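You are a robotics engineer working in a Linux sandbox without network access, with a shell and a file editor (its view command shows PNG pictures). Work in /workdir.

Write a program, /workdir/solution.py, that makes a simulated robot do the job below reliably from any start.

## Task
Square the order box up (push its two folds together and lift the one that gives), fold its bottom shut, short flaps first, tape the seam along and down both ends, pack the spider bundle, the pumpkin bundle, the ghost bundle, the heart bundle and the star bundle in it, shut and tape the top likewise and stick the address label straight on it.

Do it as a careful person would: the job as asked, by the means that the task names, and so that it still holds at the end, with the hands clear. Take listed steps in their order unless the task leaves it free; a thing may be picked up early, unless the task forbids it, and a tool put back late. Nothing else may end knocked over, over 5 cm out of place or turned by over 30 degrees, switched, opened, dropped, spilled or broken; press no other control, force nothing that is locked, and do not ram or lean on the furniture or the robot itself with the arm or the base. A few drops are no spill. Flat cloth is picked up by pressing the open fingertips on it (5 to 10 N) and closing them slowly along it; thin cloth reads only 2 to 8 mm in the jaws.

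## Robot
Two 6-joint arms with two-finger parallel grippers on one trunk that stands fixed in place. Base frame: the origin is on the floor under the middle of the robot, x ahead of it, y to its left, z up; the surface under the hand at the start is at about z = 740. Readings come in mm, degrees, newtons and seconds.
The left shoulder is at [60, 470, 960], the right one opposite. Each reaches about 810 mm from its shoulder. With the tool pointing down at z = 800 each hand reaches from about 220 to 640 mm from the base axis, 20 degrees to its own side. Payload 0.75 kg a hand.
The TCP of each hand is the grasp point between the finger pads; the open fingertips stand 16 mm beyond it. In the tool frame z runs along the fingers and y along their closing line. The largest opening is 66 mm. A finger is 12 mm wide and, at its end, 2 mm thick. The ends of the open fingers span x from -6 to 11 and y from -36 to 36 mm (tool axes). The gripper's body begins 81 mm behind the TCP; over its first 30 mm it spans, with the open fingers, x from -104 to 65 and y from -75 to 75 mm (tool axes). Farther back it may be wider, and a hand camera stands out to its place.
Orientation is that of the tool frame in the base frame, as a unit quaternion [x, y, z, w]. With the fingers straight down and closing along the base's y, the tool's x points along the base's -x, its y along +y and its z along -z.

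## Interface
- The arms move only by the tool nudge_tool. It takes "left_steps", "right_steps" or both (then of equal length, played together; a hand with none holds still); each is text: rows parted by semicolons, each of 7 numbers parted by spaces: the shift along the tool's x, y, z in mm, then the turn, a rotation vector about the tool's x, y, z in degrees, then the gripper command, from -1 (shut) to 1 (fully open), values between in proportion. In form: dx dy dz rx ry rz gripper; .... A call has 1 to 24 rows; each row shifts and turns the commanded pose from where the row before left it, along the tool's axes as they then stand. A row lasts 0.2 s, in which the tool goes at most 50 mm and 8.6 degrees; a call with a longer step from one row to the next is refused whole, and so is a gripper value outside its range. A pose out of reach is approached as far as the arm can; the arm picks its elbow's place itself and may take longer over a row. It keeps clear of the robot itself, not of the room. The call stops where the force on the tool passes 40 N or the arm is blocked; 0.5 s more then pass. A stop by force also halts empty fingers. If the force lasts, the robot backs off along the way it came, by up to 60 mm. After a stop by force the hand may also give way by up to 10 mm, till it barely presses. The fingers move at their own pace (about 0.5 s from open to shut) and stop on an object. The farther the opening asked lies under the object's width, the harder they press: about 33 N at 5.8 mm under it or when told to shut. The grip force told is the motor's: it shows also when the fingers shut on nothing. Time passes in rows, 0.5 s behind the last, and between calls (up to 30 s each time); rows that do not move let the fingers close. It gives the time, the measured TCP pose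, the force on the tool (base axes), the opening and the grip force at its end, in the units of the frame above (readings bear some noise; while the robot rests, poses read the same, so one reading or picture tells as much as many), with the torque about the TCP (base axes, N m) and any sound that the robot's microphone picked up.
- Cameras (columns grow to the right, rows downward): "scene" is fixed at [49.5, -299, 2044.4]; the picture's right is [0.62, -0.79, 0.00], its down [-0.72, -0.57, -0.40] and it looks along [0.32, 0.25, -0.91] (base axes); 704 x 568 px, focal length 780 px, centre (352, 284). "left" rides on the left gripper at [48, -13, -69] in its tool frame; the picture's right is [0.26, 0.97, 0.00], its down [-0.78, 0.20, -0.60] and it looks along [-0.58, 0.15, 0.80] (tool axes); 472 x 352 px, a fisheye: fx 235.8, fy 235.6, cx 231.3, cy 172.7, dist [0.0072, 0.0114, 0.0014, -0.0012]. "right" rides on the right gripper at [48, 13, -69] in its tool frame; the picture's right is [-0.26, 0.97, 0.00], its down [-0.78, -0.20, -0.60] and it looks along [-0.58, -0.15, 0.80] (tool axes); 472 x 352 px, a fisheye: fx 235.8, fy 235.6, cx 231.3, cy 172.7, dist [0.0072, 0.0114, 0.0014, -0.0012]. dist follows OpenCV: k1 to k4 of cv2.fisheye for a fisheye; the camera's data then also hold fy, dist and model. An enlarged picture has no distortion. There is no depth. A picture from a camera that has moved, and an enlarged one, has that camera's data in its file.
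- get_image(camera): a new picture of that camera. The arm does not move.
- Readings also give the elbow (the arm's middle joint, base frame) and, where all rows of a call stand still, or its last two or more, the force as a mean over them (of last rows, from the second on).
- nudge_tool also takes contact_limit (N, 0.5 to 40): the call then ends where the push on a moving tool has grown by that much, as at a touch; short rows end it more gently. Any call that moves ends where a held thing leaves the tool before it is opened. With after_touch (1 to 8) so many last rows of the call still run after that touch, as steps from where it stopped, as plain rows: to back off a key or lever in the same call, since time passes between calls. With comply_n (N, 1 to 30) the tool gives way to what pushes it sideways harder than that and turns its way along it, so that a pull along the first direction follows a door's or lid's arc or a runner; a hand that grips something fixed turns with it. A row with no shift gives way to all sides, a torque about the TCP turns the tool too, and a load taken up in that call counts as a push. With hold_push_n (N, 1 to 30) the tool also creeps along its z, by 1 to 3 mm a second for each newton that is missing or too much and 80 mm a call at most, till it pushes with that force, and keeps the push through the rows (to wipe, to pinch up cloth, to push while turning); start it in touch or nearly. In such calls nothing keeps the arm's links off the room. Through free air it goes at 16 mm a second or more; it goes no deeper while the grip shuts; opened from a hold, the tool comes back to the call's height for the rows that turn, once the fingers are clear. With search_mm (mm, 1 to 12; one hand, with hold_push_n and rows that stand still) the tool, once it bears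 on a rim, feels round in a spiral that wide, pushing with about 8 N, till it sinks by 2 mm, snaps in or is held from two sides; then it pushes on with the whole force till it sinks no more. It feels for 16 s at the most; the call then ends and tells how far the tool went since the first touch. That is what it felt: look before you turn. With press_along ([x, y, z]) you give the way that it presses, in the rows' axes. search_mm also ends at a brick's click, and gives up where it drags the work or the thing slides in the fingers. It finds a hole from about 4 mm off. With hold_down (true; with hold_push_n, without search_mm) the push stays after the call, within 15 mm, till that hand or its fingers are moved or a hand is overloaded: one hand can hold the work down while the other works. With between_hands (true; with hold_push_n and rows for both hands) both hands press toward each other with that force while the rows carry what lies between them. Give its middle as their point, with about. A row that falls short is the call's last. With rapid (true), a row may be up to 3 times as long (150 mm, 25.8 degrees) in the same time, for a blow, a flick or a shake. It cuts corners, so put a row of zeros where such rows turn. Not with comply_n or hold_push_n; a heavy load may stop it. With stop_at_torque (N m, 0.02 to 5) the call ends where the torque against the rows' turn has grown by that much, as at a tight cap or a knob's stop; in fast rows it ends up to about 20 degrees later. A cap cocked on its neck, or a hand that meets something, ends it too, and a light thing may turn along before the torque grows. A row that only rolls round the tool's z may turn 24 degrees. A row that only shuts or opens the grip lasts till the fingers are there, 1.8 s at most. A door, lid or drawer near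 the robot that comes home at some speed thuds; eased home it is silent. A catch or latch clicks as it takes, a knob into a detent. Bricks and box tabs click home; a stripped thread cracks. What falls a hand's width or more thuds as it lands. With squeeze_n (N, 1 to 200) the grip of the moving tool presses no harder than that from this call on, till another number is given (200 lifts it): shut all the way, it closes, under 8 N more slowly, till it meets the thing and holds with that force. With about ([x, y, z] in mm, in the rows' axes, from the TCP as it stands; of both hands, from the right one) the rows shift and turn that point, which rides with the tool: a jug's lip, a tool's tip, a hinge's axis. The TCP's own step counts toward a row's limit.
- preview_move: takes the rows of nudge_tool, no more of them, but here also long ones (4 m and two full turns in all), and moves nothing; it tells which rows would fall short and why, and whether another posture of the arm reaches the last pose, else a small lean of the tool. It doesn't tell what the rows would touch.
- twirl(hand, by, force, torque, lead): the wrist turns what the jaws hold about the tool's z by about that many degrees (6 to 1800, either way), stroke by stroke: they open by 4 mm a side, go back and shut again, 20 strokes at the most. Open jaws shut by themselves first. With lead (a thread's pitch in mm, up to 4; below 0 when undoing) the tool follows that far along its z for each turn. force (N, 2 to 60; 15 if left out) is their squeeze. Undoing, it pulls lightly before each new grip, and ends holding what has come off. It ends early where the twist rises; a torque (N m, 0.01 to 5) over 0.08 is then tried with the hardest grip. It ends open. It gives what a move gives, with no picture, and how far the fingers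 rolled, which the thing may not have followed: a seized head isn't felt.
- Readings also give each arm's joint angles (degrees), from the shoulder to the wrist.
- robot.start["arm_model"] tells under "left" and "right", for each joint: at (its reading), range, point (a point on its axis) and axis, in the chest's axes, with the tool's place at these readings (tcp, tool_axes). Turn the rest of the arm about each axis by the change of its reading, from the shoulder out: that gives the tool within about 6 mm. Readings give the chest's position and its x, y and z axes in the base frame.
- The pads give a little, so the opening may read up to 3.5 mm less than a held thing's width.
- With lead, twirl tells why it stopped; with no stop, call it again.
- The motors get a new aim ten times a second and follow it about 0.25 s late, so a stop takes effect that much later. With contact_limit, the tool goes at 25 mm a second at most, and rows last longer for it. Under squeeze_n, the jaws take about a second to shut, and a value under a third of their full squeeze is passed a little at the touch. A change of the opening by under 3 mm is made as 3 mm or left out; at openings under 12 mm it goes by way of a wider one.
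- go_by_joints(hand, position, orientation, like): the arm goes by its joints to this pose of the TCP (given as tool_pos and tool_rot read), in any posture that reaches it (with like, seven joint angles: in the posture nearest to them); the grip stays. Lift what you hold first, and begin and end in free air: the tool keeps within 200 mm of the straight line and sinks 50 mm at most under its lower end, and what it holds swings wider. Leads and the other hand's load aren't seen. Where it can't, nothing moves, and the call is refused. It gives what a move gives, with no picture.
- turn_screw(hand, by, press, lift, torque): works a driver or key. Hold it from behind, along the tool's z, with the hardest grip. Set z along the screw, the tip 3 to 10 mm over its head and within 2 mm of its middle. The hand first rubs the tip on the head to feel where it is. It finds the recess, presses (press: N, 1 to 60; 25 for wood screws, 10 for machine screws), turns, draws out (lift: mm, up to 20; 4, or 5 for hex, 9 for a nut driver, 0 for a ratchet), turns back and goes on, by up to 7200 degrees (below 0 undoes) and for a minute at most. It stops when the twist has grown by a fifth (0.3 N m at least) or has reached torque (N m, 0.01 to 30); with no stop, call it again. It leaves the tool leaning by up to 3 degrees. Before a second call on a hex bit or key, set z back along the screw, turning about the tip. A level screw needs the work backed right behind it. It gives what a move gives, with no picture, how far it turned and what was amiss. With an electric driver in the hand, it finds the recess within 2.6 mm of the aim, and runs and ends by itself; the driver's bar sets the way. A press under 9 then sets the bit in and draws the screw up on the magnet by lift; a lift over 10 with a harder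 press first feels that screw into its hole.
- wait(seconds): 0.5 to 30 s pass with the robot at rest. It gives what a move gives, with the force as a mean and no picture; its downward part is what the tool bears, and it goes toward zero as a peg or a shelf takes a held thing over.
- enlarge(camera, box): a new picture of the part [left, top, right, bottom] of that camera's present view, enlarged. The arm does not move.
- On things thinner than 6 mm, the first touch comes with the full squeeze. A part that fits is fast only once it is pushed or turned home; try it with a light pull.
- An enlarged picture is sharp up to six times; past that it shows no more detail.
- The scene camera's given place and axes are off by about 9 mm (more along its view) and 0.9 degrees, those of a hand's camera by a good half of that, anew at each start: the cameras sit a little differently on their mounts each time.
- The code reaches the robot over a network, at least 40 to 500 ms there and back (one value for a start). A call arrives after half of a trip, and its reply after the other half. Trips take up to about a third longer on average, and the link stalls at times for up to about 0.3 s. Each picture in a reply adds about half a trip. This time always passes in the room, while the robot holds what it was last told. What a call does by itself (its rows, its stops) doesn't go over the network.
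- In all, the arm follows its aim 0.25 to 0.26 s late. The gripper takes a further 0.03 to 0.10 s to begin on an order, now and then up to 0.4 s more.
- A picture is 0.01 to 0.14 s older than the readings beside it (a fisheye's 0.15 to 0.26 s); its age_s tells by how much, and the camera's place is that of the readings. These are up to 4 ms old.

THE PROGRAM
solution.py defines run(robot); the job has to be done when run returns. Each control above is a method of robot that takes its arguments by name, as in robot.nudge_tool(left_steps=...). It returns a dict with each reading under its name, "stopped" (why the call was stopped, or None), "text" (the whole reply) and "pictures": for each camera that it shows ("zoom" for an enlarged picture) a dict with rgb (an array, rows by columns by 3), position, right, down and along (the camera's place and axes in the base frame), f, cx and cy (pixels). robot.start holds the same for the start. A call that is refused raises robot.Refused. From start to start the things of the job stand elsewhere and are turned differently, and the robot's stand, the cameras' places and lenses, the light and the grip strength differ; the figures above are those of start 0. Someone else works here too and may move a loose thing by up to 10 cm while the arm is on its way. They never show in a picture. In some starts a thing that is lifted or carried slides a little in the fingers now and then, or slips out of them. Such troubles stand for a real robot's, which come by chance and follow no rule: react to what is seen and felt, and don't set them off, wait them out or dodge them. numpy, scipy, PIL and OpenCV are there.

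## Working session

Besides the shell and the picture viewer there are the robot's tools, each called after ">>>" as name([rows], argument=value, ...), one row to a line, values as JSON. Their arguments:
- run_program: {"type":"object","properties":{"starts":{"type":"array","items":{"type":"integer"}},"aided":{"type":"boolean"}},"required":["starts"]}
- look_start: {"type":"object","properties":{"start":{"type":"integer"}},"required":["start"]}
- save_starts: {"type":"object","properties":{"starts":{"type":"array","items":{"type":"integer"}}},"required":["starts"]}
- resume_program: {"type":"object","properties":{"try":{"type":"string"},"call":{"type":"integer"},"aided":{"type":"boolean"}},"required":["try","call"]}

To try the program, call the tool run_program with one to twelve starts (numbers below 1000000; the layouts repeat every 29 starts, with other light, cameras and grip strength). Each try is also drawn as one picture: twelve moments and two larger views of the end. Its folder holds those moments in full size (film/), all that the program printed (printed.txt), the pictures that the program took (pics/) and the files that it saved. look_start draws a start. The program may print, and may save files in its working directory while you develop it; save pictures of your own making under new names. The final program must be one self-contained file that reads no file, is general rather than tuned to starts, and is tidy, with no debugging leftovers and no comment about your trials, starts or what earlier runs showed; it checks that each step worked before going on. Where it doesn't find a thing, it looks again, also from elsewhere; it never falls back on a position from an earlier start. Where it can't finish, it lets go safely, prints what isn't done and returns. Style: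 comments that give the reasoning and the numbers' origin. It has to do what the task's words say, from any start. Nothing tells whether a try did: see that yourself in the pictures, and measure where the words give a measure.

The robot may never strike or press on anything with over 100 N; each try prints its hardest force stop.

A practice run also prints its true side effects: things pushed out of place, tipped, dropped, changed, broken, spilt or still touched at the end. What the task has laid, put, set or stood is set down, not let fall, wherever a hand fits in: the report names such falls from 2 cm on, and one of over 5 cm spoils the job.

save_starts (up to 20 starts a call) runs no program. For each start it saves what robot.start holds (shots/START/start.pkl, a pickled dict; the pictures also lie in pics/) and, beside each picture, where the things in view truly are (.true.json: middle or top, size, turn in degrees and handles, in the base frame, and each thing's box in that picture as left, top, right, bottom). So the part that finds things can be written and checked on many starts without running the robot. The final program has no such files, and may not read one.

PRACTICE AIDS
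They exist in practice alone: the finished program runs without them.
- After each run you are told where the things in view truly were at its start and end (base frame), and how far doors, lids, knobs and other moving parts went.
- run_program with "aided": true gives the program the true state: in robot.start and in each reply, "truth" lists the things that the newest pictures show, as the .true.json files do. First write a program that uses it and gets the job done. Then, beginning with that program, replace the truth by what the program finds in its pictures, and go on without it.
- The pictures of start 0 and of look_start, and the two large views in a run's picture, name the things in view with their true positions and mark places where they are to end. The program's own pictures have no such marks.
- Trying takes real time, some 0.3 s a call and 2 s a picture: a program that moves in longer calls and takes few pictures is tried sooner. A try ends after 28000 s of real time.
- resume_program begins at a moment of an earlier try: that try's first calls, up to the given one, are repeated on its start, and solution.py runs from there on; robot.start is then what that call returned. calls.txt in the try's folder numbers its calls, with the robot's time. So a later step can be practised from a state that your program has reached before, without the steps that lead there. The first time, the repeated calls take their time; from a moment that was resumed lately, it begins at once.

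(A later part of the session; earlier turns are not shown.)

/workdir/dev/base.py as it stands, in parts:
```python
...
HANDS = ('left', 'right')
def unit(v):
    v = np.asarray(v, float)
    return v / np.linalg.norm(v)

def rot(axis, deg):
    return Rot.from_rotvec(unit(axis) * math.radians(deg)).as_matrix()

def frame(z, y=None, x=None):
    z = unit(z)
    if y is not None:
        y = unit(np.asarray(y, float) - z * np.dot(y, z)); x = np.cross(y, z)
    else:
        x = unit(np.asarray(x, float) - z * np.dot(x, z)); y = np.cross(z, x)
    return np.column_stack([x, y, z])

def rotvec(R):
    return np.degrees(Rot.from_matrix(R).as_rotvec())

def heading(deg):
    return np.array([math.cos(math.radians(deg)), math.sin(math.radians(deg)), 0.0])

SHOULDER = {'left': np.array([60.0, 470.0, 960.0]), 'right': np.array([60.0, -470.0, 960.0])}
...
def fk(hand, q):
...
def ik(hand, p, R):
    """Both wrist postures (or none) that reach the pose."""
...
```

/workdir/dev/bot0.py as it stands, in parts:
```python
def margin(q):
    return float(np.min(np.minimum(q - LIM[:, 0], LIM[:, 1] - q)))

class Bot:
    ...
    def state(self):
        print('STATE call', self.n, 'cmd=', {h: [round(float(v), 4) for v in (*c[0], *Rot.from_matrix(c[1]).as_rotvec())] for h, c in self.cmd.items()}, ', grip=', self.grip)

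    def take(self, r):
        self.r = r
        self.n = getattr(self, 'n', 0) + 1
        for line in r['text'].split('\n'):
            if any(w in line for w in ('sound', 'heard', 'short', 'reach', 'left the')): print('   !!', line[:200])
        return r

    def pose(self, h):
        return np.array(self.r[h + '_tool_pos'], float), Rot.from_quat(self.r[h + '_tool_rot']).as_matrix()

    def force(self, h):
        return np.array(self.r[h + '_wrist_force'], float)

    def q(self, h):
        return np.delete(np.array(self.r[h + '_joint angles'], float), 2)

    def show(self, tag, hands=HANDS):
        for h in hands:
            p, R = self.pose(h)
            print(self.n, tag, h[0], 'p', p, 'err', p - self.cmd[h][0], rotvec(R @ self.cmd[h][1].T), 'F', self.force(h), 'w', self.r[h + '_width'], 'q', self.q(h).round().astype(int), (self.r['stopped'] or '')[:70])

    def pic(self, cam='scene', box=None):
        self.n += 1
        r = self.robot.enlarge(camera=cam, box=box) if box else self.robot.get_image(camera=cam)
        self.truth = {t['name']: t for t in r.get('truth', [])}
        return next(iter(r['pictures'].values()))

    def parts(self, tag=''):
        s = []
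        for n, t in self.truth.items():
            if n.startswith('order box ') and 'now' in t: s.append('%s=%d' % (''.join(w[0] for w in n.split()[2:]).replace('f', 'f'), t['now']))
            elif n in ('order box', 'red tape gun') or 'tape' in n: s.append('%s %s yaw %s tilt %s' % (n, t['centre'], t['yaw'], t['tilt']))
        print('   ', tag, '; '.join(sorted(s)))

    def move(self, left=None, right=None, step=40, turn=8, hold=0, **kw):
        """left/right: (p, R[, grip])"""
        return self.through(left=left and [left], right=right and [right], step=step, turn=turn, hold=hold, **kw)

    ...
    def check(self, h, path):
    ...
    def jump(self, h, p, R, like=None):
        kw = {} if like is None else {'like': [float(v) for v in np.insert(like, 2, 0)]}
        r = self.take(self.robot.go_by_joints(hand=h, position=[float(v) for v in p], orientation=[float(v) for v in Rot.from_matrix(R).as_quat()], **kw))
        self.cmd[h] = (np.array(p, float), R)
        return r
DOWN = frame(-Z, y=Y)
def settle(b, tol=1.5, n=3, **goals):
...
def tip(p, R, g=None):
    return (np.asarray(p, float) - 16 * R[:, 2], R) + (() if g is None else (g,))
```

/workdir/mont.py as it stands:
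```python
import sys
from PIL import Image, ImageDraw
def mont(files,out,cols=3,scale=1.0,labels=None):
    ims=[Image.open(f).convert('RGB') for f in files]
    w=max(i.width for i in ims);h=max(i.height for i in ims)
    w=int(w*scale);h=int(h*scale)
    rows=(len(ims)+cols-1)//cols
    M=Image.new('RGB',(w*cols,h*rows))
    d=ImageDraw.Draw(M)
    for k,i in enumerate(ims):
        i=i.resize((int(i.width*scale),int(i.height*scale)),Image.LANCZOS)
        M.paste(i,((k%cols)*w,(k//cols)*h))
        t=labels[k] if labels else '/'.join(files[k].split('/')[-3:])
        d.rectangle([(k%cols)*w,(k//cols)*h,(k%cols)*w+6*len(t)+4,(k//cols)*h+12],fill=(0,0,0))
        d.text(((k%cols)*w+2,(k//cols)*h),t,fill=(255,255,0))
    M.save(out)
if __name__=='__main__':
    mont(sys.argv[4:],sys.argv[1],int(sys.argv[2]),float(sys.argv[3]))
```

>>> run_program(starts=[0], aided=true)

```text
start 0: the program ran to its end; ended at 32 s after 27 calls; force stops 0; side effects: none; picture: runs/006_start0/film.png
truly, at the start (base frame, mm): order box middle [457.0, -23.0, 742.0], turned -78.0 degrees; spider bundle middle [563.0, 216.0, 769.0], turned -96.0 degrees; order box inside top [418.0, -32.0, 818.0], turned -78.0 degrees; pumpkin bundle middle [476.0, 273.0, 769.0], turned -96.0 degrees; ghost bundle middle [466.0, 179.0, 769.0], turned -96.0 degrees; heart bundle middle [382.0, 283.0, 769.0], turned -96.0 degrees; star bundle middle [372.0, 190.0, 769.0], turned -96.0 degrees; address label middle [652.0, -268.0, 815.0], turned -90.0 degrees; order picking board middle [468.0, 226.0, 747.0], turned -96.0 degrees; order box left bottom flap middle [371.0, -6.0, 748.0], turned to 0.0 degrees (shut 90.0, open 0.0); order box front bottom flap middle [375.0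, -41.0, 742.0], turned to 0.0 degrees (shut 90.0, open 0.0); dust cap middle [535.0, 410.0, 760.0], turned -90.0 degrees; order box left wall middle [449.0, 11.0, 748.0], turned to 2.0 degrees (shut 90.0, open 0.0); order box back bottom flap middle [407.0, -187.0, 751.0], turned to 0.0 degrees (shut 90.0, open 0.0); spacer ring middle [535.0, 480.0, 764.0], turned -90.0 degrees; focus lens middle [600.0, 410.0, 763.0], turned -90.0 degrees
truly, at the end (base frame, mm): order box middle [457.0, -26.0, 742.0], turned -79.0 degrees; spider bundle middle [563.0, 216.0, 769.0], turned -96.0 degrees; order box inside top [418.0, -34.0, 819.0], turned -79.0 degrees; pumpkin bundle middle [476.0, 273.0, 769.0], turned -96.0 degrees; ghost bundle middle [466.0, 180.0, 769.0], turned -96.0 degrees; heart bundle middle [382.0, 283.0, 769.0], turned -96.0 degrees; star bundle middle [372.0, 190.0, 769.0], turned -96.0 degrees; address label middle [657.0, -268.0, 828.0], turned -90.0 degrees; order box left wall middle [451.0, 8.0, 748.0], turned to 2.0 degrees (shut 90.0, open 0.0); order box left bottom flap middle [372.0, -7.0, 748.0], turned to 0.1 degrees (shut 90.0, open 0.0); order box left top flap middle [529.0, 23.0, 748.0], turned to 0.2 degrees (shut 90.0, open 0.0); order picking board middle [468.0, 226.0, 747.0], turned -96.0 degrees; order box front bottom flap middle [375.0, -43.0, 742.0], turned to 0.0 degrees (shut 90.0, open 0.0); order box front top flap middle [540.0, -10.0, 742.0], turned to 0.1 degrees (shut 90.0, open 0.0); order box right wall middle [493.0, -208.0, 744.0], turned to 2.0 degrees (shut 90.0, open 0.0); order box back wall middle [486.0, -173.0, 751.0], turned to 178.0 degrees (shut 90.0, open 0.0)
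truly, parts that move: order box left bottom flap turns from 90 (shut) to 0 (open) degrees: 0 at the start, 0 to 0.1 on the way, 0.1 at the end; order box front bottom flap turns from 90 (shut) to 0 (open) degrees: 0 at the start, 0 to 0.1 on the way, 0 at the end; order box left wall turns from 90 (shut) to 0 (open) degrees: 2 at the start, 2 to 2.1 on the way, 2 at the end; order box back bottom flap turns from 90 (shut) to 0 (open) degrees: 0 at the start, 0 to 0 on the way, 0 at the end; order box left top flap turns from 90 (shut) to 0 (open) degrees: 0 at the start, 0 to 0.2 on the way, 0.2 at the end; order box back wall turns from 90 (shut) to 0 (open) degrees: 178 at the start, 178 to 178 on the way, 178 at the end; order box back top flap turns from 90 (shut) to 0 (open) degrees: 0 at the start, 0 to 0 on the way, 0 at the end; order box front top flap turns from 90 (shut) to 0 (open) degrees: 0 at the start, 0 to 0.1 on the way, 0.1 at the end
F [ 2.6 -6.5 -2. ] w 50.0 q [ 16  42  86  19  53 -98] 
     bw=178; fbf=0; ftf=0; lbf=0; ltf=0; lw=2; order box [458.0, -22.0, 742.0] yaw -79.0 tilt 0; red tape gun [421.0, -389.0, 769.0] yaw 1.0 tilt 0
16 arc 10 l p [436.1  90.3 763.5] err [3.  0.8 5.3] [-0.4  0.1 -0.3] F [-0.8  3.4 10.4] w 50.2 q [ 41  43  86  19  38 129] 
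16 arc 10 r p [ 505.4 -285.8  769.5] err [ -4.6 -13.6 -14.7] [-2.   1.6  0.1] F [ 2.9 -7.4 -3.6] w 50.0 q [ 16  42  86  21  55 -99] 
     bw=178; fbf=0; ftf=0; lbf=0; ltf=0; lw=2; order box [457.0, -22.0, 744.0] yaw -79.0 tilt 1; red tape gun [421.0, -389.0, 769.0] yaw 1.0 tilt 0
18 arc 20 l p [436.6  92.1 763.2] err [3.7 1.7 5.3] [-0.6  0.3 -0.3] F [-2.4  7.1 13.3] w 50.5 q [ 40  42  88  25  34 123] 
18 arc 20 r p [ 505.8 -284.1  795.2] err [ -2.9 -17.7 -14. ] [-2.4  1.3  0.4] F [ 1.7 -9.9 -2.1] w 50.0 q [  15   39   86   23   58 -100] 
     bw=178; fbf=0; ftf=0; lbf=0; ltf=0; lw=2; order box [457.0, -21.0, 752.0] yaw -79.0 tilt 5; red tape gun [421.0, -389.0, 769.0] yaw 1.0 tilt 0
20 arc 30 l p [437.   93.8 762.8] err [4.3 2.6 5.3] [-0.3 -0.1 -0.3] F [-1.8  8.4 13.6] w 50.5 q [ 39  41  91  32  31 116] 
20 arc 30 r p [ 506.4 -280.6  818.2] err [ -0.2 -24.1 -14.3] [-2.7  0.9  0.2] F [  2.  -14.7  -0.7] w 50.0 q [  14   37   86   26   61 -102] 
     bw=178; fbf=0; ftf=0; lbf=0; ltf=0; lw=2; order box [458.0, -20.0, 759.0] yaw -79.0 tilt 9; red tape gun [421.0, -389.0, 769.0] yaw 1.0 tilt 0
22 arc 45 l p [437.8  97.5 762.3] err [5.3 5.1 5.4] [-0.5  0.1 -0.2] F [-4.9 13.2 14.3] w 50.5 q [ 37  41  95  46  28 101] 
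22 arc 45 r p [ 509.3 -271.6  851.1] err [  7.4 -37.3 -11.8] [-3.7 -0.1 -0.5] F [  1.6 -24.    3.9] w 50.0 q [  13   34   84   30   64 -102] 
     bbf=0; bw=178; fbf=0; ftf=0; lbf=0; ltf=0; lw=2; order box [459.0, -15.0, 768.0] yaw -79.0 tilt 14
24 arc 60 l p [440.9 103.1 761.7] err [8.7 9.5 5.6] [-0.4 -0.   0.5] F [-5.9 19.5 13.5] w 50.2 q [36 40 98 62 26 85] 
24 arc 60 r p [ 515.8 -260.2  879.6] err [ 20.1 -55.1  -6.4] [-3.7 -1.2 -2.1] F [  3.  -28.8   6.6] w 50.0 q [  13   33   82   34   66 -102] 
     bw=178; fbf=0; lbf=0; ltf=0; lw=2; order box [463.0, -9.0, 777.0] yaw -78.0 tilt 19; rbf=0; rw=2
STATE call 25 cmd= {'left': [432.2217, 93.5729, 756.1064, 2.0839, -1.6875, 0.6571], 'right': [495.7084, -205.1088, 886.0102, -2.0839, 1.6875, 0.6571]} , grip= {'left': 0.5, 'right': 0.5}
     bw=178; fbf=0; ftf=0; lbf=0; ltf=0; lw=2; order box [457.0, -26.0, 742.0] yaw -79.0 tilt 0; red tape gun [421.0, -389.0, 769.0] yaw 1.0 tilt 0
```

```bash
cd /workdir; head -30 runs/006_start0/printed.txt | cut -c1-170; python3 mont.py v/a.png 2 1 $(ls runs/006_start0/pics/*scene.png | sed -n '3p;7p;10p;11p')
```

```text
[[ 0.2 -1.   0.1]
 [-0.9 -0.2 -0.3]
 [ 0.3 -0.  -0.9]] [[ 0.2 -1.  -0.1]
 [-0.9 -0.2  0.3]
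 [-0.3  0.  -0.9]]
2 above l p [431.  100.  825.1] err [ 0.2 -0.4 -0.4] [ 0.2 -0.2  0.2] F [-3.6  3.3  0.2] w 50.0 q [ 42  35  85  12  48 137] 
2 above r p [ 515.1 -292.2  825. ] err [ 0.7  0.9 -0.5] [0.4 0.2 0.1] F [-6.  -0.8  0.6] w 50.0 q [ 15  36  84  18  60 -96] 
6 above l p [429.6 102.  772.6] err [-1.2  1.6 -2.9] [0.2 0.6 0.1] F [ 1.5 -2.5  0.3] w 50.0 q [ 41  41  86  14  42 134] 
6 above r p [ 511.3 -293.   771.7] err [-3.1  0.1 -3.8] [-0.3  0.5  0.1] F [-0.6  0.  -0.5] w 50.0 q [ 15  41  86  18  54 -98] 
7 down l p [430.8 101.  757.2] err [0.  0.6 0. ] [-0.4  0.2 -0.1] F [-1.1  1.7  3.2] w 50.2 q [ 41  43  86  15  40 133] stopped in row 1 (left hand): the force on the too
8 down r p [ 512.4 -291.3  762.9] err [-2.   1.8  0. ] [-0.2  0.2 -0.3] F [2.1 0.4 1. ] w 49.7 q [ 16  42  86  19  52 -98] stopped in row 1 (right hand): the force on the
     bbf=0; bw=178; fbf=0; lbf=0; ltf=0; lw=2; order box [457.0, -23.0, 742.0] yaw -78.0 tilt 0; red tape gun [421.0, -388.0, 769.0] yaw 1.0 tilt 1
10 in l p [434.7  90.7 763.9] err [1.4 2.1 5.4] [-0.7 -0.1  0. ] F [-4.7  6.1  3.3] w 50.2 q [ 42  43  84  14  41 134] 
10 in r p [ 510.  -285.3  762.8] err [-1.9 -3.9  4.3] [-0.5  0.3 -0.1] F [-0.8 -2.2  0.4] w 50.0 q [ 16  42  86  18  52 -97] 
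     bw=178; fbf=0; ftf=0; lbf=0; ltf=0; lw=2; order box [458.0, -22.0, 742.0] yaw -79.0 tilt 0; red tape gun [421.0, -389.0, 769.0] yaw 1.0 tilt 0
12 arc 0 l p [434.9  90.5 763.9] err [1.6 1.9 5.4] [-0.6 -0.2  0.1] F [-5.4  5.9  3.1] w 50.2 q [ 42  43  84  14  41 134] 
12 arc 0 r p [ 509.8 -285.2  762.6] err [-1.3 -7.7  4.1] [-0.7  0.2 -0.1] F [-0.6 -5.2  0.9] w 50.0 q [ 16  42  86  18  52 -96] 
     bw=178; fbf=0; ftf=0; lbf=0; ltf=0; lw=2; order box [458.0, -21.0, 742.0] yaw -79.0 tilt 0; red tape gun [421.0, -389.0, 769.0] yaw 1.0 tilt 0
14 arc 5 l p [436.1  89.8 763.6] err [2.9 0.7 5.3] [-0.2 -0.1 -0.5] F [-0.5  4.4 12.1] w 50.5 q [ 42  43  84  16  40 132] 
14 arc 5 r p [ 507.6 -285.1  763.6] err [ -2.6 -11.7  -7.8] [-1.5  0.8  0.5] F [ 2.6 -6.5 -2. ] w 50.0 q [ 16  42  86  19  53 -98] 
     bw=178; fbf=0; ftf=0; lbf=0; ltf=0; lw=2; order box [458.0, -22.0, 742.0] yaw -79.0 tilt 0; red tape gun [421.0, -389.0, 769.0] yaw 1.0 tilt 0
16 arc 10 l p [436.1  90.3 763.5] err [3.  0.8 5.3] [-0.4  0.1 -0.3] F [-0.8  3.4 10.4] w 50.2 q [ 41  43  86  19  38 129] 
16 arc 10 r p [ 505.4 -285.8  769.5] err [ -4.6 -13.6 -14.7] [-2.   1.6  0.1] F [ 2.9 -7.4 -3.6] w 50.0 q [ 16  42  86  21  55 -99] 
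     bw=178; fbf=0; ftf=0; lbf=0; ltf=0; lw=2; order box [457.0, -22.0, 744.0] yaw -79.0 tilt 1; red tape gun [421.0, -389.0, 769.0] yaw 1.0 tilt 0
18 arc 20 l p [436.6  92.1 763.2] err [3.7 1.7 5.3] [-0.6  0.3 -0.3] F [-2.4  7.1 13.3] w 50.5 q [ 40  42  88  25  34 123] 
18 arc 20 r p [ 505.8 -284.1  795.2] err [ -2.9 -17.7 -14. ] [-2.4  1.3  0.4] F [ 1.7 -9.9 -2.1] w 50.0 q [  15   39   86   23   58 -100] 
     bw=178; fbf=0; ftf=0; lbf=0; ltf=0; lw=2; order box [457.0, -21.0, 752.0] yaw -79.0 tilt 5; red tape gun [421.0, -389.0, 769.0] yaw 1.0 tilt 0
20 arc 30 l p [437.   93.8 762.8] err [4.3 2.6 5.3] [-0.3 -0.1 -0.3] F [-1.8  8.4 13.6] w 50.5 q [ 39  41  91  32  31 116] 
20 arc 30 r p [ 506.4 -280.6  818.2] err [ -0.2 -24.1 -14.3] [-2.7  0.9  0.2] F [  2.  -14.7  -0.7] w 50.0 q [  14   37   86   26   61 -102] 
     bw=178; fbf=0; ftf=0; lbf=0; ltf=0; lw=2; order box [458.0, -20.0, 759.0] yaw -79.0 tilt 9; red tape gun [421.0, -389.0, 769.0] yaw 1.0 tilt 0
```

View /workdir/v/a.png

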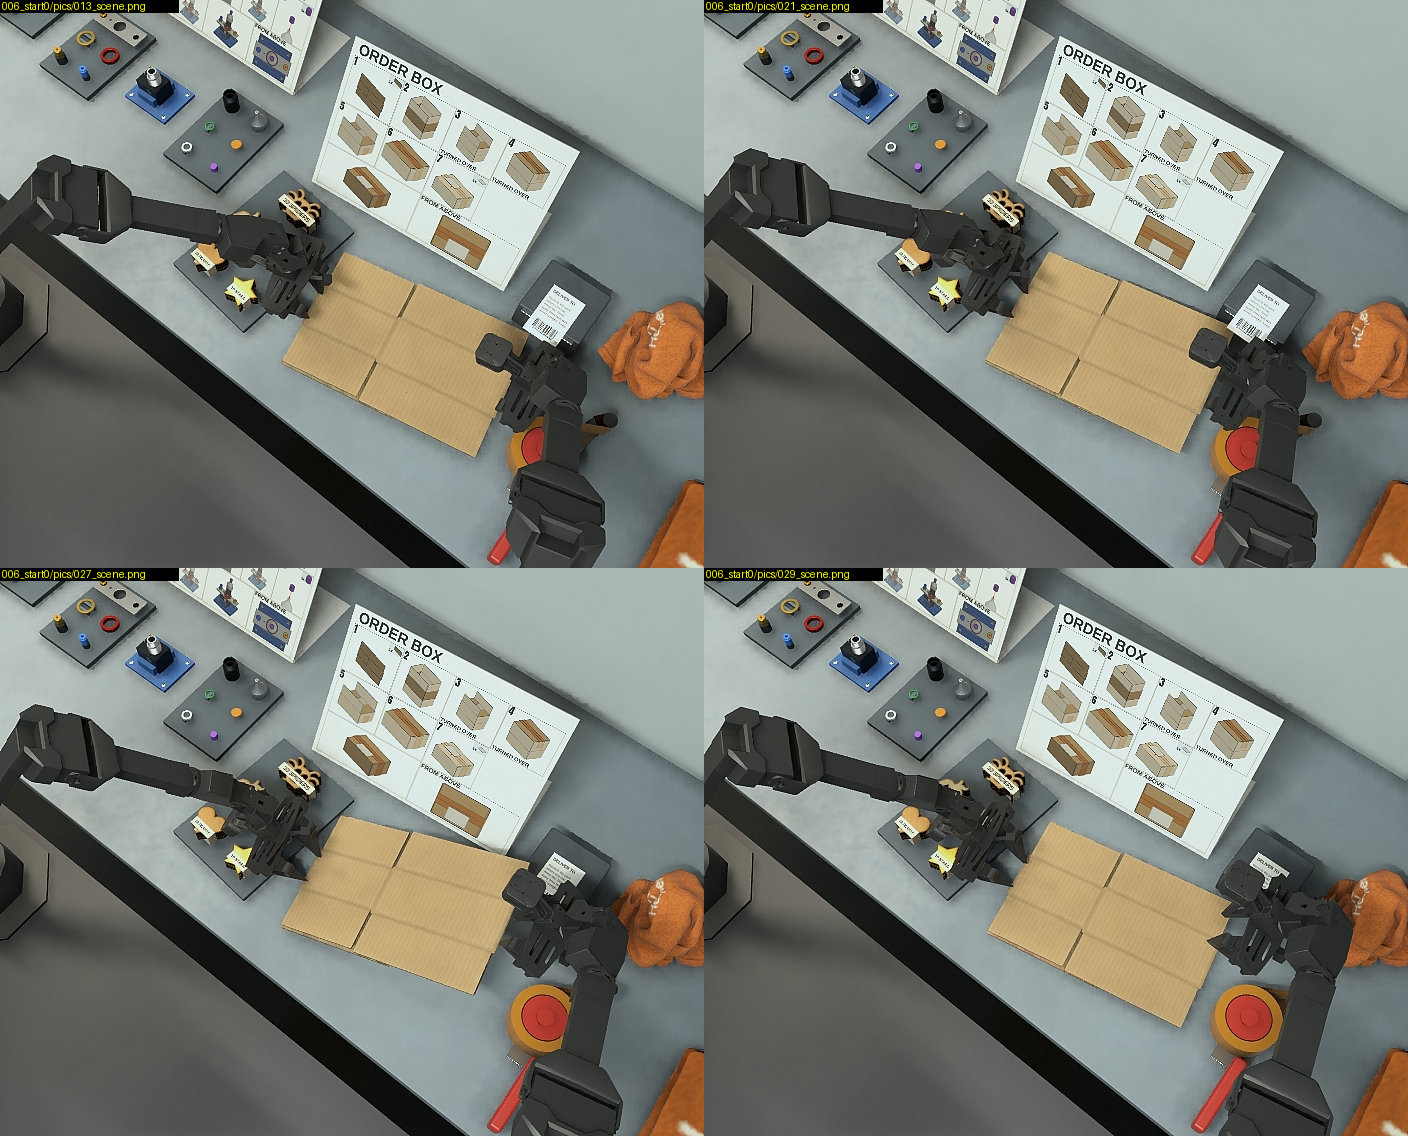

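```bash
cd /workdir
cat > dev/e2.py <<'E'
def box_truth(robot):
    t={x['name']:x for x in robot.start['truth']}['order box inside']
    u=heading(t['yaw']); v=np.cross(Z,u); c=np.array(t['top'])+40*v; c[2]=740
    return c,u,v
def run(robot):
    b=Bot(robot)
    c,u,v=box_truth(robot)
    L=c-110*u; Rr=c+260*u
    # close look at the right fold
    R=frame(-Z*1+v*0.9,x=Z)
    R=frame(-Z+0.8*v,x=-Z)
    try:
        g=dict(right=tip(Rr-150*v+25*Z+15*u,R,1))
        b.move(right=(g['right'][0]+100*Z,R)); b.move(**g); settle(b,**g); b.show('look',['right'])
        b.pic('right'); b.pic('right',[180,40,340,160])
        b.move(right=(g['right'][0]+100*Z,R))
    except RuntimeError as e: print(e)
    def RLf(t): return rot(v,-t)@frame(-Z,x=u)
    def RRf(t): return rot(v,t)@frame(-Z,x=u)
    tl,tr=12,0
    g=dict(left=tip(L-20*u+70*Z,RLf(tl),0.5),right=tip(Rr+20*u+70*Z,RRf(tr),0.5))
    b.move(**g); settle(b,**g); b.show('above')
    b.move(left=tip(L-20*u-10*Z,RLf(tl)),contact_limit=7); b.show('down',['left'])
    b.move(right=tip(Rr+20*u-10*Z,RRf(tr)),contact_limit=7); b.show('down',['right'])
    b.state()
    zl=b.pose('left')[0][2]-756+1; zr=b.pose('right')[0][2]-756+1
    for inn in (0,10,20,30,40,50):
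        b.move(left=tip(L+(inn*0.5-10)*u+zl*Z,RLf(tl)),right=tip(Rr+(6-inn)*u+zr*Z,RRf(tr)),step=4); b.show('in %d'%inn)
        if inn>=20: b.pic('scene'); b.parts()
        if b.r['stopped']: break
    b.pic('left'); b.pic('right')
    for up in (15,30):
        b.move(right=(b.cmd['right'][0]+15*Z,b.cmd['right'][1]),step=4); b.show('up')
        b.pic('scene'); b.parts()
E
cat dev/base.py dev/bot0.py dev/e2.py > solution.py
```

```text
(no output)
```

>>> run_program(starts=[2], aided=true)

```text
start 2: the program crashed; ended at 32 s after 22 calls; force stops 0; side effects: order carton back is still touched; picture: runs/007_start2/film.png
truly, at the start (base frame, mm): order box middle [449.0, -92.0, 742.0], turned -102.0 degrees; spider bundle middle [346.0, 327.0, 769.0], turned 8.0 degrees; order box inside top [410.0, -84.0, 818.0], turned -102.0 degrees; pumpkin bundle middle [311.0, 230.0, 769.0], turned 8.0 degrees; ghost bundle middle [404.0, 242.0, 769.0], turned 8.0 degrees; heart bundle middle [323.0, 136.0, 769.0], turned 8.0 degrees; star bundle middle [417.0, 148.0, 769.0], turned 8.0 degrees; address label middle [649.0, -312.0, 815.0], turned -86.0 degrees; order picking board middle [358.0, 233.0, 747.0], turned 8.0 degrees; order box front bottom flap middle [367.0, -75.0, 742.0], turned to 0.0 degrees (shut 90.0, open 0.0); order box left bottom flap middle [377.0, -42.0, 748.0], turned to 0.0 degrees (shut 90.0, open 0.0); order box back bottom flap middle [336.0, -222.0, 751.0], turned to 0.0 degrees (shut 90.0, open 0.0); order box left wall middle [456.0, -58.0, 748.0], turned to 2.0 degrees (shut 90.0, open 0.0); dust cap middle [535.0, 360.0, 760.0], turned -90.0 degrees; order box back wall middle [418.0, -239.0, 751.0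], turned to 178.0 degrees (shut 90.0, open 0.0); spacer ring middle [535.0, 430.0, 764.0], turned -90.0 degrees
truly, at the end (base frame, mm): order box middle [458.0, -59.0, 742.0], turned -102.0 degrees; spider bundle middle [346.0, 327.0, 769.0], turned 8.0 degrees; order box inside top [419.0, -51.0, 818.0], turned -102.0 degrees; pumpkin bundle middle [311.0, 230.0, 769.0], turned 8.0 degrees; ghost bundle middle [404.0, 242.0, 769.0], turned 8.0 degrees; heart bundle middle [323.0, 136.0, 769.0], turned 8.0 degrees; star bundle middle [417.0, 148.0, 769.0], turned 8.0 degrees; address label middle [649.0, -312.0, 815.0], turned -86.0 degrees; order box left wall middle [465.0, -25.0, 748.0], turned to 2.0 degrees (shut 90.0, open 0.0); order box right wall middle [419.0, -240.0, 744.0], turned to 2.0 degrees (shut 90.0, open 0.0); order box left top flap middle [543.0, -42.0, 748.0], turned to 0.0 degrees (shut 90.0, open 0.0); order box left bottom flap middle [387.0, -8.0, 748.0], turned to 0.0 degrees (shut 90.0, open 0.0); order box front top flap middle [540.0, -77.0, 742.0], turned to 0.0 degrees (shut 90.0, open 0.0); order box right top flap middle [498.0, -257.0, 744.0], turned to -0.0 degrees (shut 90.0, open 0.0); order box front bottom flap middle [376.0, -42.0, 742.0], turned to 0.0 degrees (shut 90.0, open 0.0); order box back wall middle [427.0, -206.0, 751.0], turned to 178.0 degrees (shut 90.0, open 0.0)
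truly, parts that move: order box front bottom flap turns from 90 (shut) to 0 (open) degrees: 0 at the start, 0 to 0 on the way, 0 at the end; order box left bottom flap turns from 90 (shut) to 0 (open) degrees: 0 at the start, 0 to 0 on the way, 0 at the end; order box back bottom flap turns from 90 (shut) to 0 (open) degrees: 0 at the start, 0 to 0 on the way, 0 at the end; order box left wall turns from 90 (shut) to 0 (open) degrees: 2 at the start, 2 to 2 on the way, 2 at the end; order box back wall turns from 90 (shut) to 0 (open) degrees: 178 at the start, 178 to 178 on the way, 178 at the end; order box back top flap turns from 90 (shut) to 0 (open) degrees: 0 at the start, 0 to 0 on the way, 0 at the end; order box right top flap turns from 90 (shut) to 0 (open) degrees: -0 at the start, -0 to -0 on the way, -0 at the end; order box left top flap turns from 90 (shut) to 0 (open) degrees: 0 at the start, 0 to 0 on the way, 0 at the end
rr [1.8 0.1 7.1] [-0.3 -0.4 -0.2] F [-7.6  7.2  1.5] w 50.0 q [ 44  64  41  11  68 118] 
16 in 10 r p [ 398.9 -343.3  759.2] err [ 3.  -0.6  2.3] [ 0.6 -1.  -0.1] F [-3.7 -2.   1.7] w 50.0 q [ 20  26 119   0  34 -58] 
17 in 20 l p [474.2  19.2 766.2] err [1.5 0.7 7.3] [-0.3 -0.4 -0.2] F [-7.2  8.2  1. ] w 50.0 q [ 44  65  40  11  69 119] 
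17 in 20 r p [ 400.9 -333.7  759.9] err [ 2.9 -0.8  3. ] [ 0.6 -1.  -0.2] F [-3.1 -1.8  1.8] w 50.0 q [ 22  26 118   0  35 -56] 
     btf=0; bw=178; fbf=0; ftf=0; lbf=0; ltf=0; lw=2; order box [454.0, -77.0, 742.0] yaw -102.0 tilt 0; rtf=0
19 in 30 l p [474.   13.5 767.1] err [ 2.4 -0.1  8.2] [-0.3 -0.4 -0.3] F [-7.2  7.3  1.3] w 50.0 q [ 45  66  37  11  71 119] 
19 in 30 r p [ 403.4 -324.6  760. ] err [ 3.3 -1.4  3.1] [ 0.5 -0.9 -0.1] F [-3.2 -2.5  1.4] w 50.0 q [ 23  27 116   0  36 -55] 
     btf=0; bw=178; fbf=0; ftf=0; lbf=0; ltf=0; lw=2; order box [455.0, -68.0, 742.0] yaw -102.0 tilt 0; rtf=0
21 in 40 l p [473.3   9.3 767.2] err [2.7 0.5 8.3] [-0.1 -0.5 -0.3] F [-6.7  7.5  1.8] w 50.0 q [ 45  67  34  10  72 120] 
21 in 40 r p [ 405.7 -316.4  760.2] err [ 3.6 -3.   3.3] [ 0.4 -1.  -0. ] F [-2.4 -2.4  2. ] w 50.0 q [ 24  28 115   0  36 -54] 
     btf=0; bw=178; fbf=0; ftf=0; lbf=0; ltf=0; lw=2; order box [458.0, -59.0, 742.0] yaw -102.0 tilt 0; rtf=0
Traceback (most recent call last):
  File "solution.py", line 229, in run
    b.move(left=tip(L+(inn*0.5-10)*u+zl*Z,RLf(tl)),right=tip(Rr+(6-inn)*u+zr*Z,RRf(tr)),step=4); b.show('in %d'%inn)
    ~~~~~~^^^^^^^^^^^^^^^^^^^^^^^^^^^^^^^^^^^^^^^^^^^^^^^^^^^^^^^^^^^^^^^^^^^^^^^^^^^^^^^^^^^^^
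  File "solution.py", line 120, in move
    return self.through(left=left and [left], right=right and [right], step=step, turn=turn, hold=hold, **kw)
           ~~~~~~~~~~~~^^^^^^^^^^^^^^^^^^^^^^^^^^^^^^^^^^^^^^^^^^^^^^^^^^^^^^^^^^^^^^^^^^^^^^^^^^^^^^^^^^^^^^
  File "solution.py", line 139, in through
    return self.play(paths, **kw)
           ~~~~~~~~~^^^^^^^^^^^^^
  File "solution.py", line 153, in play
    for h in paths: self.check(h, paths[h])
                    ~~~~~~~~~~^^^^^^^^^^^^^
  File "solution.py", line 149, in check
    raise RuntimeError(f'{h} joint limit at {p} {q}')
RuntimeError: left joint limit at [469.6   3.9 758.9] [ 45.5  69.3  31.4  10.5  72.9 121. ]
```

```bash
cd /workdir; head -14 runs/007_start2/printed.txt | cut -c1-190; python3 mont.py v/a.png 2 1.3 $(ls runs/007_start2/pics/*.png | sed -n '4p;5p')
```

```text
   !! right hand out of reach, approached as far as the arm can: row 2 (row 2: the arm would meet the robot's body; short by 5.0 mm and 0.0 degrees)
   !! right hand out of reach, approached as far as the arm can: row 1 (row 1: the arm would meet the robot's body; short by 21.0 mm and 1.0 degrees)
   !! right hand out of reach, approached as far as the arm can: row 1 (row 1: the arm would meet the robot's body; short by 22.0 mm and 1.0 degrees)
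   !! right hand out of reach, approached as far as the arm can: row 1 (row 1: the arm would meet the robot's body; short by 20.0 mm and 1.0 degrees)
5 look r p [ 236.5 -322.7  819.7] err [ 1.   5.3 42.2] [ 1.1 -0.6 -0. ] F [-0.3  0.8  1.9] w 66.0 q [ 73   3 157 -72  41 150] 
12 above l p [475.3  37.2 819.1] err [-1.5 -0.9 -6.6] [ 0.1  0.5 -0.1] F [ 3.9 -4.6 -0.3] w 50.0 q [ 43  57  44  11  73 118] 
12 above r p [ 389.9 -366.4  823.8] err [-1.  -0.2 -2.2] [ 0.1  0.4 -0. ] F [ 0.2 -0.5  0.6] w 50.0 q [ 17  15 120   0  46 -61] 
13 down l p [476.7  37.7 758.1] err [-0.1 -0.4  0. ] [-0.  -0.  -0.1] F [-2.6  1.7  0.5] w 49.8 q [ 43  62  46  11  66 116] stopped in row 2 (left hand): the force on the tool changed by as 
14 down r p [ 394.3 -365.5  755.9] err [3.4 0.7 0. ] [ 0.4 -0.5 -0.1] F [-2.2  0.3  6.7] w 49.2 q [ 17  25 121   0  33 -61] stopped in row 2 (right hand): the force on the tool changed by as
STATE call 14 cmd= {'left': [476.8461, 38.0966, 758.1, 1.8706, -2.31, 0.1966], 'right': [390.9106, -366.1978, 755.9, 1.9771, -2.4415, 0.0]} , grip= {'left': 0.5, 'right': 0.5}
15 in 0 l p [475.9  28.2 765.4] err [ 1.1 -0.1  6.5] [-0.3 -0.5 -0.4] F [-6.9  7.7  0.4] w 50.0 q [ 43  63  43  11  68 117] 
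15 in 0 r p [ 396.3 -354.   758.8] err [ 2.5 -1.5  1.9] [ 0.5 -0.8 -0. ] F [-3.2 -1.8  0.3] w 50.0 q [ 19  25 120   0  34 -59] 
16 in 10 l p [475.5  23.5 766. ] err [1.8 0.1 7.1] [-0.3 -0.4 -0.2] F [-7.6  7.2  1.5] w 50.0 q [ 44  64  41  11  68 118] 
16 in 10 r p [ 398.9 -343.3  759.2] err [ 3.  -0.6  2.3] [ 0.6 -1.  -0.1] F [-3.7 -2.   1.7] w 50.0 q [ 20  26 119   0  34 -58] 
```

View /workdir/v/a.png

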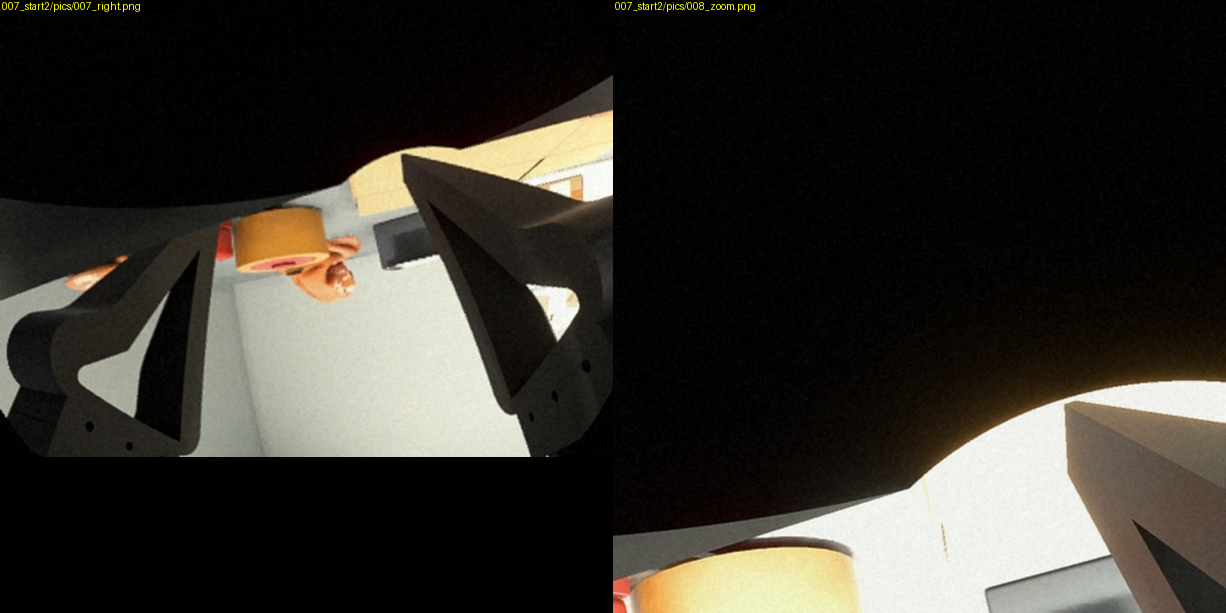

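```bash
cd /workdir
cat > dev/e3.py <<'E'
import pickle
def run(robot):
    b=Bot(robot)
    rng=np.random.default_rng(1)
    log=[]
    def rec(kind):
        log.append(dict(kind=kind,cmd=dict(b.cmd),r={k:v for k,v in b.r.items() if k not in('pictures','truth')}))
    b.jump('right',[350,-250,1000],DOWN); b.jump('left',[350,250,1000],DOWN); rec('jump')
    def sample(h):
        s=1 if h=='left' else -1
        while True:
            p=np.array([rng.uniform(300,520),s*rng.uniform(110,330),rng.uniform(880,1080)])
            a=p-SHOULDER[h]; a[2]=0; a=unit(a)
            R=rot(np.cross(a,Z),rng.uniform(-10,60))@rot(a,rng.uniform(-25,25))@rot(Z,rng.uniform(-90,90)-s*30)@DOWN
            try:
                p0,R0=b.cmd[h]; v=Rot.from_matrix(R0.T@R).as_rotvec()
                path=[(p0+(p-p0)*t,R0@Rot.from_rotvec(v*t).as_matrix(),1) for t in np.linspace(0,1,12)]
                b.check(h,path)
                if all(ik(h,a_,b_)[0][4]>22 and margin(ik(h,a_,b_)[0])>6 for a_,b_,_ in path): return p,R
            except RuntimeError: pass
    for k in range(22):
        b.move(left=sample('left'),right=sample('right')); rec('big')
        if k%4==0:
            b.take(robot.wait(seconds=1.5)); rec('wait')
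        d=unit(rng.normal(size=3))*rng.choice([4,8,15])
        try:
            b.move(left=(b.cmd['left'][0]+d,b.cmd['left'][1]),right=(b.cmd['right'][0]+d,b.cmd['right'][1]),hold=2); rec('small')
        except RuntimeError: pass
    pickle.dump(log,open('ident.pkl','wb'))
E
cat dev/base.py dev/bot0.py dev/e3.py > solution.py
```

```text
(no output)
```

>>> run_program(starts=[2,14])

```text
start 2: the program ran to its end; ended at 118 s after 52 calls; force stops 0; side effects: none; picture: runs/008_start2/film.png
truly, at the start (base frame, mm): order box middle [449.0, -92.0, 742.0], turned -102.0 degrees; spider bundle middle [346.0, 327.0, 769.0], turned 8.0 degrees; order box inside top [410.0, -84.0, 818.0], turned -102.0 degrees; pumpkin bundle middle [311.0, 230.0, 769.0], turned 8.0 degrees; ghost bundle middle [404.0, 242.0, 769.0], turned 8.0 degrees; heart bundle middle [323.0, 136.0, 769.0], turned 8.0 degrees; star bundle middle [417.0, 148.0, 769.0], turned 8.0 degrees; address label middle [649.0, -312.0, 815.0], turned -86.0 degrees; order picking board middle [358.0, 233.0, 747.0], turned 8.0 degrees; order box front bottom flap middle [367.0, -75.0, 742.0], turned to 0.0 degrees (shut 90.0, open 0.0); order box left bottom flap middle [377.0, -42.0, 748.0], turned to 0.0 degrees (shut 90.0, open 0.0); order box back bottom flap middle [336.0, -222.0, 751.0], turned to 0.0 degrees (shut 90.0, open 0.0); order box left wall middle [456.0, -58.0, 748.0], turned to 2.0 degrees (shut 90.0, open 0.0); dust cap middle [535.0, 360.0, 760.0], turned -90.0 degrees; order box back wall middle [418.0, -239.0, 751.0], turned to 178.0 degrees (shut 90.0, open 0.0); spacer ring middle [535.0, 430.0, 764.0], turned -90.0 degrees
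truly, at the end (base frame, mm): order box middle [449.0, -92.0, 742.0], turned -102.0 degrees; spider bundle middle [346.0, 327.0, 769.0], turned 8.0 degrees; order box inside top [410.0, -84.0, 818.0], turned -102.0 degrees; pumpkin bundle middle [311.0, 230.0, 769.0], turned 8.0 degrees; ghost bundle middle [404.0, 242.0, 769.0], turned 8.0 degrees; heart bundle middle [323.0, 136.0, 769.0], turned 8.0 degrees; star bundle middle [417.0, 148.0, 769.0], turned 8.0 degrees; address label middle [649.0, -312.0, 815.0], turned -86.0 degrees; order box back wall middle [418.0, -239.0, 751.0], turned to 178.0 degrees (shut 90.0, open 0.0); order box back bottom flap middle [336.0, -222.0, 751.0], turned to 0.0 degrees (shut 90.0, open 0.0); dust cap middle [535.0, 360.0, 760.0], turned -90.0 degrees; order box back top flap middle [500.0, -256.0, 751.0], turned to 0.0 degrees (shut 90.0, open 0.0); focus lens middle [600.0, 360.0, 763.0], turned -90.0 degrees; order picking board middle [358.0, 233.0, 747.0], turned 8.0 degrees; spacer ring middle [535.0, 430.0, 764.0], turned -90.0 degrees; lens parts board middle [600.0, 395.0, 751.0], turned -90.0 degrees
truly, parts that move: order box front bottom flap turns from 90 (shut) to 0 (open) degrees: 0 at the start, 0 to 0 on the way, 0 at the end; order box left bottom flap turns from 90 (shut) to 0 (open) degrees: 0 at the start, 0 to 0 on the way, 0 at the end; order box back bottom flap turns from 90 (shut) to 0 (open) degrees: 0 at the start, 0 to 0 on the way, 0 at the end; order box left wall turns from 90 (shut) to 0 (open) degrees: 2 at the start, 2 to 2 on the way, 2 at the end; order box back wall turns from 90 (shut) to 0 (open) degrees: 178 at the start, 178 to 178 on the way, 178 at the end; order box back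 top flap turns from 90 (shut) to 0 (open) degrees: 0 at the start, 0 to 0 on the way, 0 at the end; order box front top flap turns from 90 (shut) to 0 (open) degrees: 0 at the start, 0 to 0 on the way, 0 at the end; order box left top flap turns from 90 (shut) to 0 (open) degrees: 0 at the start, 0 to 0 on the way, 0 at the end

start 14: the program ran to its end; ended at 113 s after 52 calls; force stops 0; side effects: none; picture: runs/008_start14/film.png
truly, at the start (base frame, mm): order box middle [483.0, -64.0, 742.0], turned -95.0 degrees; spider bundle middle [592.0, 190.0, 769.0], turned -89.0 degrees; order box inside top [443.0, -61.0, 818.0], turned -95.0 degrees; pumpkin bundle middle [499.0, 235.0, 769.0], turned -89.0 degrees; ghost bundle middle [501.0, 141.0, 769.0], turned -89.0 degrees; heart bundle middle [404.0, 233.0, 769.0], turned -89.0 degrees; star bundle middle [406.0, 139.0, 769.0], turned -89.0 degrees; address label middle [665.0, -283.0, 815.0], turned -90.0 degrees; order picking board middle [497.0, 188.0, 747.0], turned -89.0 degrees; order box left bottom flap middle [406.0, -23.0, 748.0], turned to 0.0 degrees (shut 90.0, open 0.0); order box front bottom flap middle [399.0, -57.0, 742.0], turned to 0.0 degrees (shut 90.0, open 0.0); dust cap middle [585.0, 360.0, 760.0], turned -90.0 degrees; order box left wall middle [486.0, -29.0, 748.0], turned to 2.0 degrees (shut 90.0, open 0.0); order box back bottom flap middle [387.0, -207.0, 751.0], turned to 0.0 degrees (shut 90.0, open 0.0); spacer ring middle [585.0, 430.0, 764.0], turned -90.0 degrees; focus lens middle [650.0, 360.0, 763.0], turned -90.0 degrees
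truly, at the end (base frame, mm): order box middle [483.0, -64.0, 742.0], turned -95.0 degrees; spider bundle middle [592.0, 190.0, 769.0], turned -89.0 degrees; order box inside top [443.0, -61.0, 818.0], turned -95.0 degrees; pumpkin bundle middle [499.0, 235.0, 769.0], turned -89.0 degrees; ghost bundle middle [501.0, 141.0, 769.0], turned -89.0 degrees; heart bundle middle [404.0, 233.0, 769.0], turned -89.0 degrees; star bundle middle [406.0, 139.0, 769.0], turned -89.0 degrees; address label middle [665.0, -283.0, 815.0], turned -90.0 degrees; order picking board middle [497.0, 188.0, 747.0], turned -89.0 degrees; order box back bottom flap middle [387.0, -207.0, 751.0], turned to 0.0 degrees (shut 90.0, open 0.0); order box back wall middle [470.0, -214.0, 751.0], turned to 178.0 degrees (shut 90.0, open 0.0); dust cap middle [585.0, 360.0, 760.0], turned -90.0 degrees; focus lens middle [650.0, 360.0, 763.0], turned -90.0 degrees; order box back top flap middle [554.0, -221.0, 751.0], turned to 0.0 degrees (shut 90.0, open 0.0); spacer ring middle [585.0, 430.0, 764.0], turned -90.0 degrees; lens parts board middle [650.0, 395.0, 751.0], turned -90.0 degrees
truly, parts that move: order box left bottom flap turns from 90 (shut) to 0 (open) degrees: 0 at the start, 0 to 0 on the way, 0 at the end; order box front bottom flap turns from 90 (shut) to 0 (open) degrees: 0 at the start, 0 to 0 on the way, 0 at the end; order box left wall turns from 90 (shut) to 0 (open) degrees: 2 at the start, 2 to 2 on the way, 2 at the end; order box back bottom flap turns from 90 (shut) to 0 (open) degrees: 0 at the start, 0 to 0 on the way, 0 at the end; order box back wall turns from 90 (shut) to 0 (open) degrees: 178 at the start, 178 to 178 on the way, 178 at the end; order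 box back top flap turns from 90 (shut) to 0 (open) degrees: 0 at the start, 0 to 0 on the way, 0 at the end; order box front top flap turns from 90 (shut) to 0 (open) degrees: 0 at the start, 0 to 0 on the way, 0 at the end; order box left top flap turns from 90 (shut) to 0 (open) degrees: 0 at the start, 0 to 0 on the way, 0 at the end
```

```bash
cd /workdir; cat runs/008_start2/printed.txt | head; cat > dev/an_ident.py <<'E'
import sys; sys.path.insert(0,'dev')
from base import *
import pickle
import matplotlib; matplotlib.use('Agg'); import matplotlib.pyplot as plt
fig,ax=plt.subplots(4,6,figsize=(18,10))
row=0
def jac(h,q):
    p,R,_,_=fk(h,q); J=np.zeros((6,6))
    for i in range(6):
        d=np.zeros(6); d[i]=0.01
        p2,R2,_,_=fk(h,q+d); J[:3,i]=(p2-p)/math.radians(0.01)/1000; J[3:,i]=rotvec(R2@R.T)/0.01
    return J
for run in ('008_start2','008_start14'):
    log=pickle.load(open(f'runs/{run}/ident.pkl','rb'))
    for h in HANDS:
        prev=None; E=[];D=[];K=[];T=[];Q=[]
        for l in log:
            r=l['r']; q=np.delete(np.array(r[h+'_joint angles']),2)
            qc=min(ik(h,*l['cmd'][h]),key=lambda s:np.abs(s-q).sum())
            tau=jac(h,q).T@np.r_[r[h+'_wrist_force'],r[h+'_wrist_torque']]
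            if prev is not None:
                E.append(q-qc); D.append(qc-prev); K.append(l['kind']); T.append(tau); Q.append(q)
            prev=qc
        E,D,T,Q=map(np.array,(E,D,T,Q))
        for i in range(6):
            ax[row,i].scatter(np.sign(D[:,i])*np.log1p(np.abs(D[:,i])),E[:,i],c=[{'big':'b','small':'r','wait':'g'}[k] for k in K],s=12); ax[row,i].grid()
            A=np.c_[np.ones(len(E)),T[:,i]]; co=np.linalg.lstsq(A,E[:,i],rcond=None)[0]
            ax[row,i].set_title('%s j%d e=%.2f+%.2f*tau sd%.2f'%(h,i,co[0],co[1],np.std(E[:,i]-A@co)),fontsize=9)
        row+=1
plt.tight_layout(); plt.savefig('v/a.png',dpi=85)
E
python3 dev/an_ident.py
```

```text
Traceback (most recent call last):
  File "/workdir/dev/an_ident.py", line 4, in <module>
    import matplotlib; matplotlib.use('Agg'); import matplotlib.pyplot as plt
    ^^^^^^^^^^^^^^^^^
ModuleNotFoundError: No module named 'matplotlib'
```

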